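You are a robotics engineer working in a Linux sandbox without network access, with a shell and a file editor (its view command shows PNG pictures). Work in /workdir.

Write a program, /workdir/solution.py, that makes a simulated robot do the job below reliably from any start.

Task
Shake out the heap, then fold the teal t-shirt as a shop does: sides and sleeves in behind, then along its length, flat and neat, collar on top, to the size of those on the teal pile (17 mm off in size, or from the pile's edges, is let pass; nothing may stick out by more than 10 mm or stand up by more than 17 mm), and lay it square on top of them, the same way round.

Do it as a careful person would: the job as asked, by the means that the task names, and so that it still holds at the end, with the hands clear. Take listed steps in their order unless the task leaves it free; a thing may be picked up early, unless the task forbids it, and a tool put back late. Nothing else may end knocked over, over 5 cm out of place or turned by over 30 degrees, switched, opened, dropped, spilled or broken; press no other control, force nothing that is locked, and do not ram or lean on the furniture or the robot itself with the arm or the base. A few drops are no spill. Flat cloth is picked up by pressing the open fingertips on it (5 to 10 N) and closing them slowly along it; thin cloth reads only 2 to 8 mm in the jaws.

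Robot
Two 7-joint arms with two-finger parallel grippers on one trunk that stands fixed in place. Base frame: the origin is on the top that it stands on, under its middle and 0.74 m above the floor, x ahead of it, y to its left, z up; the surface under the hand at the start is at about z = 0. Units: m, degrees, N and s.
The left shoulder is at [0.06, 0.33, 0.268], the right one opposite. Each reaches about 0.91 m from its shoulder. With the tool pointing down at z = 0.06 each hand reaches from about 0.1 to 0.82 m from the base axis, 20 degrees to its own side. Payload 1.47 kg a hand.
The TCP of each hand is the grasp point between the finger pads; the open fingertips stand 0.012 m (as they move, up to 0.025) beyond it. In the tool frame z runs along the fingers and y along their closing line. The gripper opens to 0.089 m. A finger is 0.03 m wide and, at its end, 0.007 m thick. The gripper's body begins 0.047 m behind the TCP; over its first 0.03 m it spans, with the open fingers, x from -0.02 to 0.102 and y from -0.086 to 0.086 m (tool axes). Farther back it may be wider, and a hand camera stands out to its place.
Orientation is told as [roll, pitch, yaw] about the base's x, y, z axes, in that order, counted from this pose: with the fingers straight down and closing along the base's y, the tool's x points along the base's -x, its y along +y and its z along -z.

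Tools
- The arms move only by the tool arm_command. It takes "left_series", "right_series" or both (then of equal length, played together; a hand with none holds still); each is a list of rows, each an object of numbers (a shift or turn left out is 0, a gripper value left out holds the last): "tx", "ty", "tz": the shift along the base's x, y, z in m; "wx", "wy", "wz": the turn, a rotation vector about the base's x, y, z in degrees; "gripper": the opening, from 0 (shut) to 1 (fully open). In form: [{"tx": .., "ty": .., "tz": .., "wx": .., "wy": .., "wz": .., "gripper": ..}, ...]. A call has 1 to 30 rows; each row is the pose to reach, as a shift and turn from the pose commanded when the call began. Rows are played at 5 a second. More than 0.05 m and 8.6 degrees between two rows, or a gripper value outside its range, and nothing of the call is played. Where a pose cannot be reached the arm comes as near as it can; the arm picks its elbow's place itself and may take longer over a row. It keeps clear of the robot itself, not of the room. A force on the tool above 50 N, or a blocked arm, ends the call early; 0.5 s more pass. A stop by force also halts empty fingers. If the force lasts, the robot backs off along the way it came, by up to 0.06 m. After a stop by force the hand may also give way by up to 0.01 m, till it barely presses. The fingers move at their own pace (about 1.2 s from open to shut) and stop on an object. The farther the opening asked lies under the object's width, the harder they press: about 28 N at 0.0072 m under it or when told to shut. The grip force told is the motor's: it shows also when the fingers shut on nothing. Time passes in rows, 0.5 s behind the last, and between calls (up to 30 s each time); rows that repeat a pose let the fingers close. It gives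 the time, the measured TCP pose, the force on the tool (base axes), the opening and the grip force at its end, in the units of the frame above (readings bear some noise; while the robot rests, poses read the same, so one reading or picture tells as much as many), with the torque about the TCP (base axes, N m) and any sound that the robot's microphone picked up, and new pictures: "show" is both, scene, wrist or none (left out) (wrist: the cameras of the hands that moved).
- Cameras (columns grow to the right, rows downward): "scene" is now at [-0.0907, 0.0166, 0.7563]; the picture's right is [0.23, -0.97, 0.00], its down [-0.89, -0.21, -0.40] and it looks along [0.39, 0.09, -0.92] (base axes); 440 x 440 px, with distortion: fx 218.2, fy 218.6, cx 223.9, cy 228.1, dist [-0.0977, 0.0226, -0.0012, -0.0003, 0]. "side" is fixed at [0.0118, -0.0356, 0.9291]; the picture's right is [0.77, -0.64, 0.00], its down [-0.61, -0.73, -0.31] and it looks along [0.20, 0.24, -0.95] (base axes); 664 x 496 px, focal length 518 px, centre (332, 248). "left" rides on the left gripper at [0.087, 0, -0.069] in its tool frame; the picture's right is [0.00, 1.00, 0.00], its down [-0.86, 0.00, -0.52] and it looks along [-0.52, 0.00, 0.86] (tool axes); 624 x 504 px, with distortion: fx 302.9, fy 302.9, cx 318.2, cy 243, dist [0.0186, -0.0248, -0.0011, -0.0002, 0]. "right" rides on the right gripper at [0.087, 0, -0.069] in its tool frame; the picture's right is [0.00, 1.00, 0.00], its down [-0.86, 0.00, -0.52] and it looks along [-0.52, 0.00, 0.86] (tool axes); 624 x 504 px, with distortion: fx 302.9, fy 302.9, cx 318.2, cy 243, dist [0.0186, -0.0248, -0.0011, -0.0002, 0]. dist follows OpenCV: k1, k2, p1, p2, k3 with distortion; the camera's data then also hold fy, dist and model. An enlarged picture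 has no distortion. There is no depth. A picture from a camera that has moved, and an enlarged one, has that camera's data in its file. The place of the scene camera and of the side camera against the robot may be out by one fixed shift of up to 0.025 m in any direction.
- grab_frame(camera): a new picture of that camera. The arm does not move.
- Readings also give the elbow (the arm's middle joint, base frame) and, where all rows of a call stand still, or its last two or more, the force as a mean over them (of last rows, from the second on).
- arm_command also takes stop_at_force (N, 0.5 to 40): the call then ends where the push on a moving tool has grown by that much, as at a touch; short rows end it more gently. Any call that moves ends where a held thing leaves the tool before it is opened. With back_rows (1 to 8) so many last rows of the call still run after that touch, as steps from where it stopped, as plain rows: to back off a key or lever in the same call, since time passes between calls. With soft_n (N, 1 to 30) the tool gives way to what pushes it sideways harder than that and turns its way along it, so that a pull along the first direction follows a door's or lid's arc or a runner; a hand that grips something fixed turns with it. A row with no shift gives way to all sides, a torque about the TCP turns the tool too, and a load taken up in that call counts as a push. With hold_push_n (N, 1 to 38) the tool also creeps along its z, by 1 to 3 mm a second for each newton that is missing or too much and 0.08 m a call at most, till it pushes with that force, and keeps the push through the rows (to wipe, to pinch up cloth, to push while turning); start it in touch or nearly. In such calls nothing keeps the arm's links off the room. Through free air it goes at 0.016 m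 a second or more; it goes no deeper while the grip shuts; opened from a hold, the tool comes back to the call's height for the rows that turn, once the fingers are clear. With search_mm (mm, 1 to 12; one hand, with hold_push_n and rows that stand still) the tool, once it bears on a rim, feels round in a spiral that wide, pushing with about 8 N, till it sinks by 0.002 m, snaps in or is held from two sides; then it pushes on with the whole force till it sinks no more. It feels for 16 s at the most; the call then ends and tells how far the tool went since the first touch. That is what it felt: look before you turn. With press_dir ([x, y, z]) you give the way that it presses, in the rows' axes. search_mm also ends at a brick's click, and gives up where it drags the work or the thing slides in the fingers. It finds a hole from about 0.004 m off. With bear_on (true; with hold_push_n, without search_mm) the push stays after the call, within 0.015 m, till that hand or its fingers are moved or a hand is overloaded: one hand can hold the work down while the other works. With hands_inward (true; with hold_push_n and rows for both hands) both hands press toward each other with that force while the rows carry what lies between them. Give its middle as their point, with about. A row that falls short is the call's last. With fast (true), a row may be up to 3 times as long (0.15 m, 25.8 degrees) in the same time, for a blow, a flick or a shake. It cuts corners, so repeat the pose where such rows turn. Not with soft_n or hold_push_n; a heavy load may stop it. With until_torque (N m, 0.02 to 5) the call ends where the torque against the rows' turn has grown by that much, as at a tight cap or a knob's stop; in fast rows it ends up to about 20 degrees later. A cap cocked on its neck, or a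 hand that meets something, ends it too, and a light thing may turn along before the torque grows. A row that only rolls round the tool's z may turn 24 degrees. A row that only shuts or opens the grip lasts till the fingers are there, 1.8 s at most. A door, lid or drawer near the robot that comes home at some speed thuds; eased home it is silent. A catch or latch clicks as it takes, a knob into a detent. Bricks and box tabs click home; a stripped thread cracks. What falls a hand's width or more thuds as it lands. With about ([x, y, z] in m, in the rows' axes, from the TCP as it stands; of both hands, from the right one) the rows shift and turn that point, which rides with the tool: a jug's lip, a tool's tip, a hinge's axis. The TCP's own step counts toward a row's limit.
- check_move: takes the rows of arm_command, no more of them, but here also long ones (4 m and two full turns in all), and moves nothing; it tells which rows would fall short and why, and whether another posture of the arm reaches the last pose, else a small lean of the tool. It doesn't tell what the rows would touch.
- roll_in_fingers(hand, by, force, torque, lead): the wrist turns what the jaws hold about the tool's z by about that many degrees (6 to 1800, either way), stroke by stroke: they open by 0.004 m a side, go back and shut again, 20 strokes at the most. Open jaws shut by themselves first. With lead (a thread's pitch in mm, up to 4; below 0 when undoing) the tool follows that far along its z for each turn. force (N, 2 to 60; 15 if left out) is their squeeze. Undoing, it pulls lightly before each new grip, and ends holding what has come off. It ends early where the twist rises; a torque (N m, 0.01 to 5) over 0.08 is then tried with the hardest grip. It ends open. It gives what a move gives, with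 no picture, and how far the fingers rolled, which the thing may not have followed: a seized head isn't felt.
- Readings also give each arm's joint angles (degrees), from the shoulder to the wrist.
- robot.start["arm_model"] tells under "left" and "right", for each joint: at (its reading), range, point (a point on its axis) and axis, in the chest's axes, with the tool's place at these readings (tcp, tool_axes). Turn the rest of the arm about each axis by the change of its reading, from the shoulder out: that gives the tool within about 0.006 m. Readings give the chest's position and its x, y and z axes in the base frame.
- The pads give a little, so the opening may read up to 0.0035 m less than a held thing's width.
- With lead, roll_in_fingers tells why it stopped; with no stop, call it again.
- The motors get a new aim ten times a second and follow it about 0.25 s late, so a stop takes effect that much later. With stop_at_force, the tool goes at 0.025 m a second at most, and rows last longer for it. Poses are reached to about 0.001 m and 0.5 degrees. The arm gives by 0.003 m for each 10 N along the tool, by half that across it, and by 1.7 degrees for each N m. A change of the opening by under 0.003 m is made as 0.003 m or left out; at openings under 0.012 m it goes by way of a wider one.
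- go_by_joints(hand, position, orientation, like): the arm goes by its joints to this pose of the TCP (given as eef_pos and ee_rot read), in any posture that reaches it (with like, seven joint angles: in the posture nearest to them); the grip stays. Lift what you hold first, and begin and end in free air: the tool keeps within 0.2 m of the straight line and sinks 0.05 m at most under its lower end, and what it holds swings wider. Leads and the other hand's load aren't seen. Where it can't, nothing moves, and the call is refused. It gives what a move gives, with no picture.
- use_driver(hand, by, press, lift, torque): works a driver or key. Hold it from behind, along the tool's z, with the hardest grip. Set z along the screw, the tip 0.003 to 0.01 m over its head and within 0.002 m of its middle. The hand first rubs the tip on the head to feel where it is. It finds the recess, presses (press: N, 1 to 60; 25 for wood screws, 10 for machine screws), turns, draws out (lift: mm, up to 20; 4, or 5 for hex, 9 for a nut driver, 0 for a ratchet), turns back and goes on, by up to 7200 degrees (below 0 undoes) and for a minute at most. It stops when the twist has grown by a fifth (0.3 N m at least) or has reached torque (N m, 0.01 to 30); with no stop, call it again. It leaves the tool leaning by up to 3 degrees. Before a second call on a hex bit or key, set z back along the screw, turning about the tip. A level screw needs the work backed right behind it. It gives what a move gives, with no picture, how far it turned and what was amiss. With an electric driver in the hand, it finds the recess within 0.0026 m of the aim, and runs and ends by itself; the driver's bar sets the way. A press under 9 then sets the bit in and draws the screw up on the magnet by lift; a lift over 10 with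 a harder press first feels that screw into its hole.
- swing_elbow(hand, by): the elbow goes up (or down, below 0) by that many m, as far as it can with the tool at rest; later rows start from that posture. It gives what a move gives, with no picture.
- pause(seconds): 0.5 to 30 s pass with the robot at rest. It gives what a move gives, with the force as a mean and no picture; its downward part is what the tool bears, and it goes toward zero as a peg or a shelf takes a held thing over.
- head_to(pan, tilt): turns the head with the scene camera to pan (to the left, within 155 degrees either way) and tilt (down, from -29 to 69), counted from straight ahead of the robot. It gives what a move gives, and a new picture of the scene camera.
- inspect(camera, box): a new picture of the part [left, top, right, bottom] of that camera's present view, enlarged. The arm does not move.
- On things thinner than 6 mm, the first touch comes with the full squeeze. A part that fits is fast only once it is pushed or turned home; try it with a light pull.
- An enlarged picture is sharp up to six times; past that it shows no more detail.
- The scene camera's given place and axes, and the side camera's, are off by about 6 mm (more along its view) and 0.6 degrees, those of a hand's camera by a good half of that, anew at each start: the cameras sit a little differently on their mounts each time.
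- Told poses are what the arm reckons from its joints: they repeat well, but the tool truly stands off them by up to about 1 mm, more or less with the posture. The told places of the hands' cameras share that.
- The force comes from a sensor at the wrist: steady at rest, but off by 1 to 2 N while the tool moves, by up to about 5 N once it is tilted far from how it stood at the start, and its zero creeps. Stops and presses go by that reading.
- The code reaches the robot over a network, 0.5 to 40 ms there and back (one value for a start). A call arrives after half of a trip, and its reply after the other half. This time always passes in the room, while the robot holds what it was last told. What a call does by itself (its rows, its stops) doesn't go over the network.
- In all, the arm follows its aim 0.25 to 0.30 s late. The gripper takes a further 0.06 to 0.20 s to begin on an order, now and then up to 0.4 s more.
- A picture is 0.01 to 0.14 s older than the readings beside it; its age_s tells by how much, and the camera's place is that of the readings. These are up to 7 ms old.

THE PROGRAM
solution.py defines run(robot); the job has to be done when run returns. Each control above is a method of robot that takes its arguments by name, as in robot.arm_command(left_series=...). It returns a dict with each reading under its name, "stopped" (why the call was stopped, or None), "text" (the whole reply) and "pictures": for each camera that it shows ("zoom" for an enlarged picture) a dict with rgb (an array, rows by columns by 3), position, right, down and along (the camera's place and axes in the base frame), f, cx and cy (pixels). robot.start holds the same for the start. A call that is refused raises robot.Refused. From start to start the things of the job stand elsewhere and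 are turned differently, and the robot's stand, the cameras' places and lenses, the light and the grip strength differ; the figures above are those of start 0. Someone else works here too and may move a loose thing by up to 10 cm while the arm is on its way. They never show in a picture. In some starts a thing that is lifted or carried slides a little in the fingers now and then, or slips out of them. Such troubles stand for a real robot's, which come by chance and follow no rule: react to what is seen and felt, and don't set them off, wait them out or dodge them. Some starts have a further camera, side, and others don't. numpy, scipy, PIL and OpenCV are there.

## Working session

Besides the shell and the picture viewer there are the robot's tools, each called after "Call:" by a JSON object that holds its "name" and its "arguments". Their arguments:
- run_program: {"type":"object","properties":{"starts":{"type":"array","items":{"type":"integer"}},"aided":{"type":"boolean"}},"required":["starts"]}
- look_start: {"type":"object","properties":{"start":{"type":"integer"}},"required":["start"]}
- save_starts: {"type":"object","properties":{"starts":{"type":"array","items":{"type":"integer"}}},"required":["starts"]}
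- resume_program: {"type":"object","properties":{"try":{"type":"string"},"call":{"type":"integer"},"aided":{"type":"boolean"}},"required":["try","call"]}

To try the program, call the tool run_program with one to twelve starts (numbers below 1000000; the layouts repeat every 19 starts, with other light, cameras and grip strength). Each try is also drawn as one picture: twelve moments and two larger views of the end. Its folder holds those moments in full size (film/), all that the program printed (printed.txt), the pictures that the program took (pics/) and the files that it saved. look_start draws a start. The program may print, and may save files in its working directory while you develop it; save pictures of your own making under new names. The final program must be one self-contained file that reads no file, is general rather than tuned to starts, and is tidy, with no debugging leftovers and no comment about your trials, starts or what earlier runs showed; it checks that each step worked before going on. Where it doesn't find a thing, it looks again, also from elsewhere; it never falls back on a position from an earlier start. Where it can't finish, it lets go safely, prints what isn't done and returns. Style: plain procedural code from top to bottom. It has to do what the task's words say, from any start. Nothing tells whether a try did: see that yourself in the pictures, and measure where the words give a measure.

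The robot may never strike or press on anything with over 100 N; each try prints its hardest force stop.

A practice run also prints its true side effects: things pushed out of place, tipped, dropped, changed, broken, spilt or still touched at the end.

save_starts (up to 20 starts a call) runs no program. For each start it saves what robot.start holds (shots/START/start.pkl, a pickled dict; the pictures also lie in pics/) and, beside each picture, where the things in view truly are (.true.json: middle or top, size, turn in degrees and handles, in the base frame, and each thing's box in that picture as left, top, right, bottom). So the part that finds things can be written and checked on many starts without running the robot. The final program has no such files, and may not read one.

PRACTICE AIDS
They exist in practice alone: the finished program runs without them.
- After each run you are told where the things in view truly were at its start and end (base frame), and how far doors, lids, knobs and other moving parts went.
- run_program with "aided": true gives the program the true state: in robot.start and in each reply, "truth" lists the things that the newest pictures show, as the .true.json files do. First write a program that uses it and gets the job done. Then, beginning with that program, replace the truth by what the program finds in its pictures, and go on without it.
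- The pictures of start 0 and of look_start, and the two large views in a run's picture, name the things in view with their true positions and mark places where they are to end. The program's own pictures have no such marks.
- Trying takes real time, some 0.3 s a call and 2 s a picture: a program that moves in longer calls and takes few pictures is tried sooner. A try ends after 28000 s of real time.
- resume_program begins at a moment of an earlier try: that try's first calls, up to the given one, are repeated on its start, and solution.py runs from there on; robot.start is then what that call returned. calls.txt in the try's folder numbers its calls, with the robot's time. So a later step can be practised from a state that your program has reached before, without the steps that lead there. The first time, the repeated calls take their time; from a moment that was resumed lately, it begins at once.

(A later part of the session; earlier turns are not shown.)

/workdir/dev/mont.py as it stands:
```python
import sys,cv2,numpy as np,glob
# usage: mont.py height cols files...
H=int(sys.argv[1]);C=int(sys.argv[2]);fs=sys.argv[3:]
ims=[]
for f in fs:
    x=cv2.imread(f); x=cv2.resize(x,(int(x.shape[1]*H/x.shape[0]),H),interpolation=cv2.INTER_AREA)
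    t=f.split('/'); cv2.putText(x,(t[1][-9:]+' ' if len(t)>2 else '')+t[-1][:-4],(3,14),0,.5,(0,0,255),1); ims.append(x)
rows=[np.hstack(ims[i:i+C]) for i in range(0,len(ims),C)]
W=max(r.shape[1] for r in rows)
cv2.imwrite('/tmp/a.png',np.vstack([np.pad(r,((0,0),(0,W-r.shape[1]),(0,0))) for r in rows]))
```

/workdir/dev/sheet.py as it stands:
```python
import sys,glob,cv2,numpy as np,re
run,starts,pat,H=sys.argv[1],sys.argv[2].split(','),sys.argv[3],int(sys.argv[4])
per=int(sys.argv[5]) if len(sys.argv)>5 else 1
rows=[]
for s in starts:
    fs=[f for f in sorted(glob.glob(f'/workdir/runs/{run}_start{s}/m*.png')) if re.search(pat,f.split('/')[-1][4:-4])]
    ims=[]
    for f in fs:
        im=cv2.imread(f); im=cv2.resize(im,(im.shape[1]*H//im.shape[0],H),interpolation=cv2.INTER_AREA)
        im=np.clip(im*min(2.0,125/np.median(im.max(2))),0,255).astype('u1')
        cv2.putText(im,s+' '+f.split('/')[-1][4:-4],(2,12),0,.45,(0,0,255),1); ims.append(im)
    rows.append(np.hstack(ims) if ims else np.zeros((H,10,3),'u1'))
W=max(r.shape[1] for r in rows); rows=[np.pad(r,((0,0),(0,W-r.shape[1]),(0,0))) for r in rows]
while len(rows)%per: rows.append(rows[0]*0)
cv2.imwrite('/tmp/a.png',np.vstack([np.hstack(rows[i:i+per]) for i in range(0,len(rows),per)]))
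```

```bash
cd /workdir; python3 dev/sheet.py 024 0,3,11,1 'turned|first|open|side|_packet' 230 1; grep -h "^side\|turn over\|^pinched\|^over" runs/024_start1/log.txt runs/024_start11/log.txt | sed 's/q\[[^]]*\]//g' | cut -c1-260
```

```text
pinched t 37.9 | l [0.382, 0.312, 0.029] F4.3 gap 0.0026  | r [0.589, 0.262, 0.031] F4.0 gap 0.0036 
pinched t 75.4 | l [0.417, 0.439, 0.028] F4.7 gap 0.0026  | r [0.337, 0.177, 0.027] F4.2 gap 0.004 
side 0.09 [0.07  0.069 0.069 0.069 0.096 0.094 0.075] 0.103
turn over: room 0.02 {'left': ([0.63, 0.437, 0.001, -8.5, 0.0, -0.0], [0.601, 0.237, 0.012, -8.5, 0.0, 0.0]), 'right': ([0.334, 0.456, 0.001, 81.5, 5.912, 39.561], [0.312, 0.305, 0.008, 81.5, 2.956, 19.78])}
pinched t 106.7 | l [0.632, 0.436, 0.028] F6.7 gap 0.0023  | r [0.336, 0.453, 0.029] F6.0 gap 0.0053 
over t 109.5 | l [0.604, 0.262, 0.037] F0.7 gap 0.0023  | r [0.317, 0.336, 0.036] F1.6 gap 0.0023 
side 0.09 [-0.063 -0.035 -0.018 -0.011 -0.009 -0.006 -0.007] -0.005
side 0.098 [0.064 0.063 0.06  0.06  0.092 0.086 0.052] 0.117
turn over: room 0.025 {'left': ([0.532, 0.064, 0.001, -8.5, 0.0, 0.0], [0.567, 0.298, 0.012, -8.5, 0.0, 0.0]), 'right': ([0.273, 0.151, 0.001, -8.5, 0.0, 0.0], [0.293, 0.291, 0.008, -8.5, 0.0, 0.0])}
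pinched t 128.9 | l [0.534, 0.064, 0.028] F6.6 gap 0.0023  | r [0.274, 0.154, 0.027] F6.6 gap 0.0023 
over t 132.1 | l [0.564, 0.273, 0.037] F2.3 gap 0.0023  | r [0.29, 0.266, 0.032] F1.7 gap 0.0023 
side 0.098 [-0.022 -0.022 -0.023 -0.024 -0.026 -0.024 -0.025] -0.018
turn over: room 0.025 {'left': ([0.345, 0.373, 0.001, 82.5, 2.033, -30.527], [0.607, 0.338, 0.016, 82.5, 0.0, 0.0]), 'right': ([0.27, 0.246, 0.001, 82.5, 7.254, 9.131], [0.647, 0.196, 0.016, 82.5, 5.221, 39.658])}
pinched t 148.8 | l [0.347, 0.372, 0.03] F3.9 gap 0.002  | r [0.276, 0.256, 0.029] F5.8 gap 0.0036 
over t 154.2 | l [0.583, 0.342, 0.041] F2.2 gap 0.0017  | r [0.622, 0.195, 0.044] F0.6 gap 0.0036 
pinched t 179.2 | l [0.474, 0.365, 0.032] F8.0 gap 0.0069  | r [0.458, 0.214, 0.034] F9.1 gap 0.0033 
pinched t 43.3 | l [0.255, 0.121, 0.028] F5.0 gap 0.0028 
pinched t 60.0 | r [0.291, 0.08, 0.027] F3.7 gap 0.0036 
pinched t 94.5 | l [0.513, 0.165, 0.027] F4.6 gap 0.0028  | r [0.534, -0.087, 0.027] F5.3 gap 0.0048 
side 0.098 [0.063 0.064 0.065 0.065 0.077 0.1   0.09 ] 0.101
turn over: room 0.025 {'left': ([0.288, -0.194, 0.001, 1.0, 0.0, 0.0], [0.285, 0.022, 0.012, 1.0, 0.0, 0.0]), 'right': ([0.589, -0.15, 0.001, 1.0, 0.0, 0.0], [0.586, -0.012, 0.008, 1.0, 0.0, 0.0])}
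pinched t 116.2 | l [0.29, -0.195, 0.029] F6.1 gap 0.0024  | r [0.59, -0.149, 0.028] F6.3 gap 0.0024 
over t 120.0 | l [0.285, -0.003, 0.037] F0.9 gap 0.0024  | r [0.587, -0.037, 0.033] F1.7 gap 0.0024 
side 0.098 [-0.008 -0.007 -0.006 -0.008 -0.009 -0.008 -0.008] -0.006
side 0.106 [0.043 0.046 0.047 0.048 0.082 0.078 0.059] 0.087
turn over: room 0.025 {'right': ([0.304, 0.184, 0.001, 1.0, 0.0, 0.0], [0.307, 0.002, 0.012, 1.0, 0.0, 0.0]), 'left': ([0.593, 0.147, 0.001, 1.0, 0.0, 0.0], [0.595, 0.049, 0.008, 1.0, 0.0, 0.0])}
pinched t 137.5 | r [0.305, 0.185, 0.03] F7.2 gap 0.0024  | l [0.595, 0.146, 0.027] F6.5 gap 0.0024 
over t 140.1 | r [0.307, 0.027, 0.037] F0.6 gap 0.0024  | l [0.595, 0.074, 0.033] F1.7 gap 0.0024 
side 0.106 [-0.029 -0.021 -0.011 -0.006 -0.005 -0.002 -0.001] 0.001
turn over: room 0.011 {'right': ([0.614, -0.066, 0.001, -90.5, -6.0, 0.052], [0.209, -0.062, 0.016, -90.5, 0.0, 0.0]), 'left': ([0.615, 0.07, 0.001, 89.5, -6.0, 0.052], [0.211, 0.074, 0.016, 89.5, 0.0, 0.0])}
pinched t 157.3 | r [0.614, -0.064, 0.029] F9.6 gap 0.0032  | l [0.614, 0.068, 0.026] F8.5 gap 0.0028 
over t 162.4 | r [0.234, -0.063, 0.041] F0.7 gap 0.0032  | l [0.236, 0.073, 0.041] F0.2 gap 0.0024 
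pinched t 202.6 | l [0.425, 0.06, 0.034] F7.5 gap 0.002  | r [0.417, -0.073, 0.035] F9.3 gap 0.0044 
pinched t 207.1 | l [0.421, 0.06, 0.034] F10.3 gap 0.0044 
```

View /tmp/a.png

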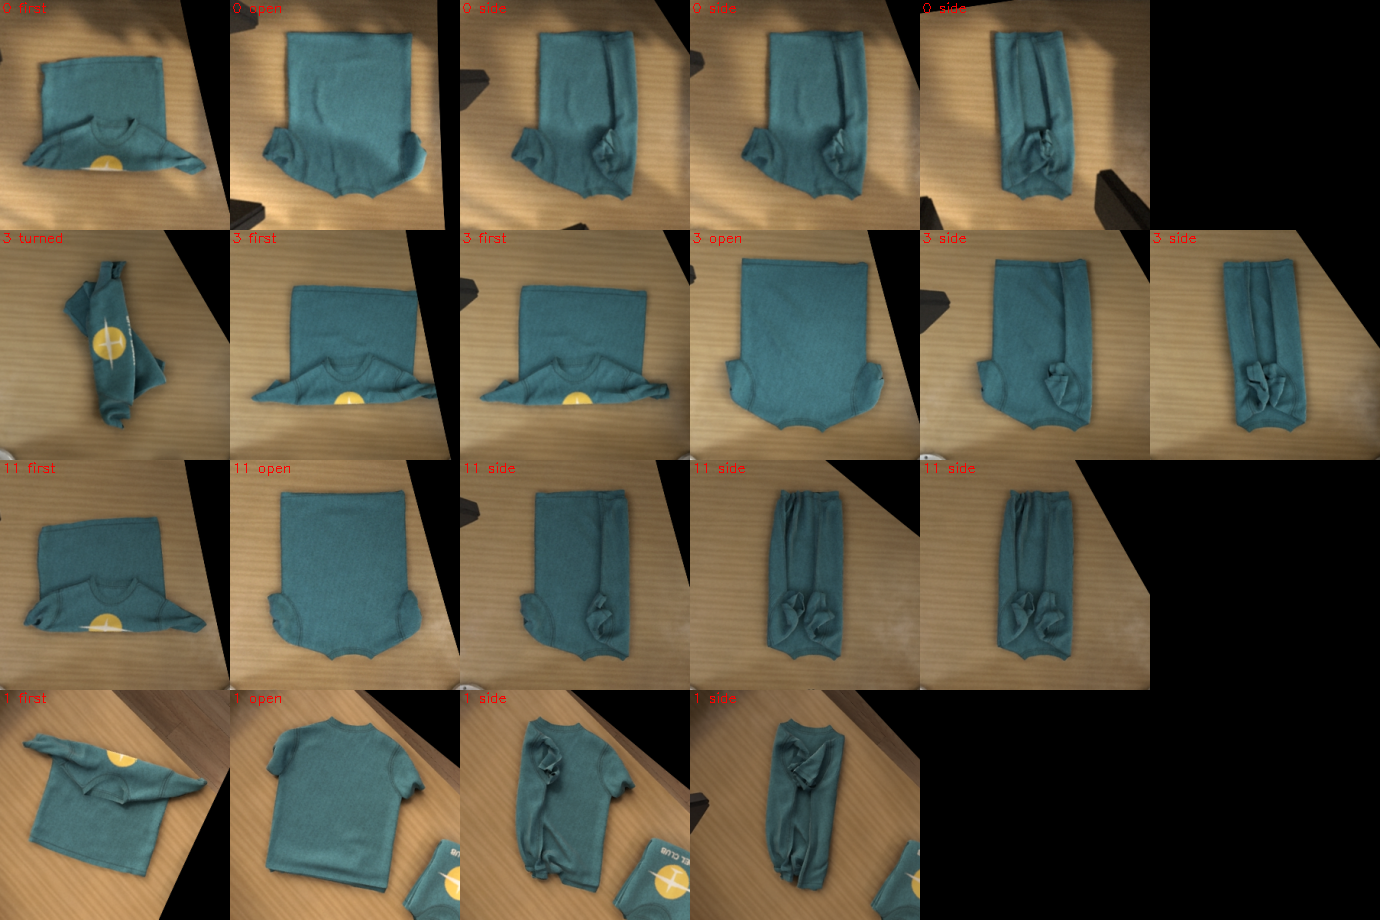

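```bash
cd /workdir; python3 dev/mont.py 330 3 runs/024_start0/m15_hang.png runs/024_start0/m16_down.png $(ls runs/024_start11/m*_down.png) $(ls runs/024_start1/m*_down.png) runs/024_start0/film/11* runs/024_start11/film/11*
```

```text
(no output)
```

View /tmp/a.png

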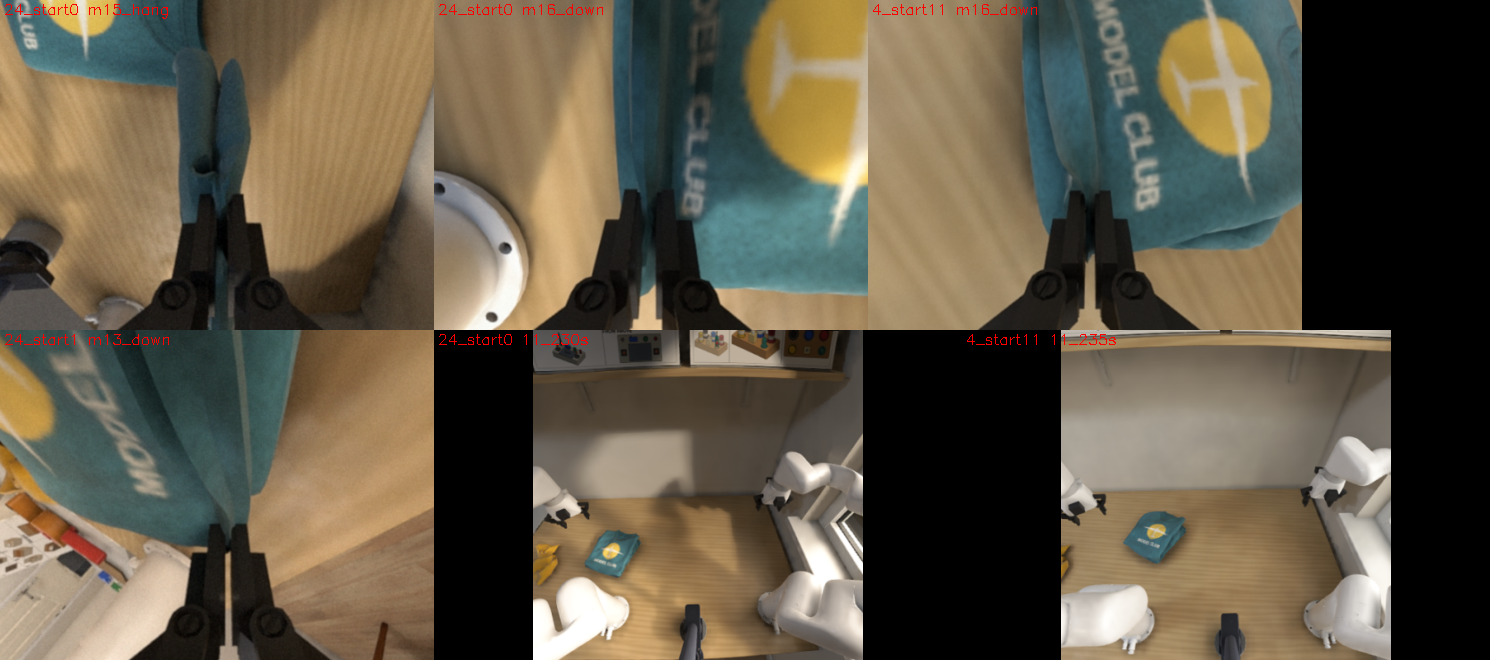

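```bash
cd /workdir && cat mk.sh && wc -l src/* && cat src/a_body.py
```

```text
cat src/a_body.py src/b_motion.py src/c_see.py src/d_job.py src/x_debug.py src/${1:-t}.py > solution.py
  199 src/a_body.py
  304 src/b_motion.py
  217 src/c_see.py
  724 src/d_job.py
    9 src/t.py
   60 src/t_flap.py
   38 src/t_ik.py
   63 src/t_push.py
   81 src/x_debug.py
  229 src/x_first.py
   65 src/x_see.py
 1989 total
import itertools

import cv2
import numpy as np
from scipy.spatial.transform import Rotation as Rot

HANDS = ('left', 'right')
OTHER = {'left': 'right', 'right': 'left'}
BASE = {'left': np.array([0.06, 0.33]), 'right': np.array([0.06, -0.33])}
SHOULDER_Z = 0.268
DOWN = np.diag([-1.0, 1.0, -1.0])
FULL = 0.089
SHELF_Z, SHELF_DEPTH = 0.70, 0.24       # room left along the wall behind the table for what hangs on it
S = {}


# ---------------------------------------------------------------- geometry
# A "stance" of a hand is [x, y, z, cam, tilt_x, tilt_y]: the lowest edge of the shut fingertips, the
# direction of its camera side and the way and angle that its fingertips lean (degrees).

def unit(a):
    return np.stack([np.cos(np.radians(a)), np.sin(np.radians(a))], -1)


def angle(v):
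    v = np.asarray(v)
    return np.degrees(np.arctan2(v[..., 1], v[..., 0]))


def wrap(a):
    return (a + 180.0) % 360.0 - 180.0


def norm(v):
    return np.linalg.norm(v, axis=-1)


def normed(v):
    return v / np.maximum(norm(v), 1e-9)[..., None]


def left_of(v):
    return np.stack([-v[..., 1], v[..., 0]], -1)


def dot(a, b):
    return np.sum(a * b, -1)


def middle(o):
    return (o.max(0) + o.min(0)) / 2


def ring(centre, radius):
    return centre + radius * unit(np.arange(0.0, 360.0, 30.0))


def stance(h, xy, z, cam=None, tilt=(0.0, 0.0)):
    az = angle(np.asarray(xy)[:2] - BASE[h])
    return np.array([xy[0], xy[1], z, az if cam is None else az + wrap(cam - az), tilt[0], tilt[1]])


def raised(V, dz):
    return V + np.array([0, 0, dz, 0, 0, 0])


def tip_offset(R):
    edge = np.clip(6 * R[..., 2, :2], -1, 1) * [0.015, 0.007]
    return 0.0245 * R[..., 2] - edge[..., :1] * R[..., 0] - edge[..., 1:] * R[..., 1]


def tool_pose(V):
    """TCP place and tool axes of stances."""
    V = np.asarray(V, float)
    flat = V.reshape(-1, 6)
    zero = np.zeros(len(flat))
    swing = Rot.from_rotvec(np.stack([flat[:, 5], -flat[:, 4], zero], 1), degrees=True)
    twist = Rot.from_rotvec(np.stack([zero, zero, flat[:, 3] + 180], 1), degrees=True)
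    R = ((swing * twist).as_matrix() @ DOWN).reshape(V.shape[:-1] + (3, 3))
    return V[..., :3] - tip_offset(R), R


def stance_of(h, p, R):
    tilt = normed(R[:2, 2]) * np.degrees(np.arccos(np.clip(-R[2, 2], -1, 1)))
    swing = Rot.from_rotvec([tilt[1], -tilt[0], 0], degrees=True).as_matrix()
    tips = p + tip_offset(R)
    return stance(h, tips, tips[2], angle((swing.T @ R)[:, 0]), tilt)


# ---------------------------------------------------------------- room for the arms
HAND_BALLS = np.array([[0, 0, 0], [0, 0.035, -0.06], [0, -0.035, -0.06], [0.085, 0, -0.08],
                       [0, 0, -0.11], [0, 0, -0.175], [0, 0, -0.24]])
RADII = np.array([0.02, 0.035, 0.035, 0.032, 0.048, 0.045, 0.05,
                  0.06, 0.05, 0.05, 0.06, 0.08, 0.07, 0.07, 0.09, 0.07, 0.065])


def limbs(h, V):
    """Balls that cover the arm with its elbow on top, and how far (m) its joints stay from their limits."""
    p, R = tool_pose(V)
    z = R[..., 2]
    shoulder = np.r_[BASE[h], SHOULDER_Z]
    flange = p - 0.247 * z
    fore = normed((flange - shoulder) * [1, 1, 0]) + [0, 0, 0.3]
    for _ in range(6):
        side = normed(fore - dot(fore, z)[..., None] * z)
        wrist = flange - 0.076 * side
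        out = normed((wrist - shoulder) * [1, 1, 0])
        W = dot(wrist - shoulder, out) + 1j * (wrist[..., 2] - SHOULDER_Z)
        D = np.abs(W)
        E = 0.2977 * W / D * np.exp(1j * np.arccos(np.clip((D * D - 0.0347) / (0.5954 * D), -1, 1)))
        f = (W - E) / np.abs(W - E) * np.exp(-0.2225j)
        fore = f.real[..., None] * out + f.imag[..., None] * [0, 0, 1]
    arm = np.stack([W, W - 0.09 * f, W - 0.18 * f, W - 0.27 * f, E, 0.68 * E, 0.36 * E, 0 * E, 0 * E - 0.11j, 0 * E - 0.21j], -1)
    arm = shoulder + arm.real[..., None] * out[..., None, :] + arm.imag[..., None] * [0, 0, 1]
    hand = p[..., None, :] + np.einsum('...ij,kj->...ki', R, HAND_BALLS)
    bend = np.degrees(np.arccos(np.clip(dot(fore, z), -1, 1)))
    roll = np.degrees(np.arccos(np.clip(dot(side, R[..., 0]), -1, 1)))
    up = normed([0, 0, 1] - fore[..., 2:] * fore)
    twist = np.degrees(np.arccos(np.clip(-dot(normed(z - dot(z, fore)[..., None] * fore), up), -1, 1)))
    joints = np.minimum.reduce([0.645 - D, D - 0.175, W.real - 0.07, (bend - 8) / 400, (160 - roll) / 800, (95 - twist) / 600])
    return np.concatenate([hand, arm], -2), joints


def slack(h, V):
    """Least room (m) that stances leave to the joints' limits, the walls, the shelf, the mast and the arm itself."""
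    P, joints = limbs(h, V)
    gaps = np.hypot(P[..., 0] - np.clip(P[..., 0], -0.08, np.where(P[..., 2] < 0.2, 0.05, 0.0)), P[..., 1]) - 0.035
    for normal, offset, wall in S['edges']:
        if wall:
            a = offset + 0.01 - P[..., :2] @ normal
            shelf = np.hypot(np.maximum(a - SHELF_DEPTH, 0), np.maximum(SHELF_Z - P[..., 2], 0))
            gaps = np.minimum.reduce([gaps, a, shelf if wall == 'back' else a])
    gaps[..., 1:7] = np.minimum(gaps[..., 1:7], P[..., 1:7, 2] + 0.02)
    own = norm(P[..., :7, None, :] - P[..., None, 14:, :]) - RADII[:7, None] - RADII[14:]
    return np.minimum.reduce([(gaps - RADII)[..., :12].min(-1), own.min((-1, -2)) + 0.015, joints])


def apart(L, R):
    """Least distance between the two arms, from their balls."""
    L, R = L.astype(np.float32), R.astype(np.float32)
    d2 = dot(L, L)[..., :, None] + dot(R, R)[..., None, :] - 2 * L @ np.swapaxes(R, -1, -2)
    return (np.sqrt(np.maximum(d2, 0)) - RADII[:, None] - RADII).min((-1, -2))


ENOUGH = 0.025
HOVER = 0.06
NO_SPINS = (0.0,), (0.0,)
# Leans of a hand about its closing line, at the beginning and the end of a path.
ANY_LEAN = [(a, b) for a in range(-40, 51, 10) for b in range(-40, 51, 10) if abs(a - b) <= 50]
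STEADY_LEAN = [(a, a) for a in range(-40, 41, 5)]
SLOW_LEAN = [(a, a + b) for a in range(-40, 41, 5) for b in (0, 15, -15, 30, -30) if abs(a + b) <= 50]


def with_hover(V):
    return np.concatenate([V, raised(V[..., [0, -1], :], HOVER)], -2)


def postures(h, way, keep, spins=(0.0,), leans=ANY_LEAN):
    """The best ways for a hand to follow a path of stances, leaning about its closing line, either side forward, turned by one of the spins."""
    az = angle(way[:, :2] - BASE[h])
    spin, flip, a, b = np.array([(s, f, a, b) for s in spins for f in (0.0, 180.0) for a, b in leans if a == b or len(way) > 1]).T
    V = np.tile(way, (len(spin), 1, 1))
    V[..., 3] += (az[0] + wrap(way[0, 3] + spin + flip - az[0]) - way[0, 3])[:, None]
    V[..., 4:] += np.linspace(a, b, len(way)).T[..., None] * unit(V[..., 3])
    costs = (np.abs(a) + np.abs(b) + (1 if leans is ANY_LEAN else 4) * np.abs(a - b) + 2 * np.abs(spin)) * 6e-5 + np.abs(V[..., 3] - az).max(1) * 2e-5
    costs += 0.03 * max(norm(way[:, :2] - BASE[h]).max() - 0.45, 0)
    room = np.minimum(slack(h, with_hover(V)).min(1), ENOUGH)
    order = np.argsort(costs - room)
    rank = np.where(flip[order] > 0, np.cumsum(flip[order] > 0), np.cumsum(flip[order] == 0))
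    best = order[rank <= keep]
    return V[best], room[best], costs[best]


def share_out(ways, keep=40, spins=NO_SPINS, orders=(HANDS, HANDS[::-1]), leans=ANY_LEAN):
    """Gives one or two paths to the hands. Returns the room that this leaves and each hand's stances, in the paths' order."""
    found = []
    for order in orders:
        sets = {h: postures(h, way, keep, spin, leans) for h, way, spin in zip(order, ways, spins)}
        if len(ways) == 1:
            V, room, cost = sets[order[0]]
            found.append((room[0] - cost[0], room[0], {order[0]: V[0]}))
            continue
        (VL, room_l, cost_l), (VR, room_r, cost_r) = sets['left'], sets['right']
        room = np.minimum(room_l[:, None], room_r)
        if room.max() > -0.03:
            L, R = limbs('left', with_hover(VL))[0], limbs('right', with_hover(VR))[0]
            room = np.minimum(room, apart(L[:, None], R[None]).min(-1))
        else:
            room = room - 0.2
        score = room - cost_l[:, None] - cost_r
        i, j = np.unravel_index(score.argmax(), score.shape)
        found.append((score[i, j], room[i, j], {h: VL[i] if h == 'left' else VR[j] for h in order}))
    return max(found, key=lambda f: f[0])[1:]


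def room_along(legs):
    """Least room that both arms have on straight ways through these legs."""
    ways = {h: np.concatenate([np.linspace(a[h], b[h], 6) for a, b in zip(legs, legs[1:])]) for h in HANDS}
    return min(min(slack(h, ways[h]).min() for h in HANDS), apart(*(limbs(h, ways[h])[0] for h in HANDS)).min())
```

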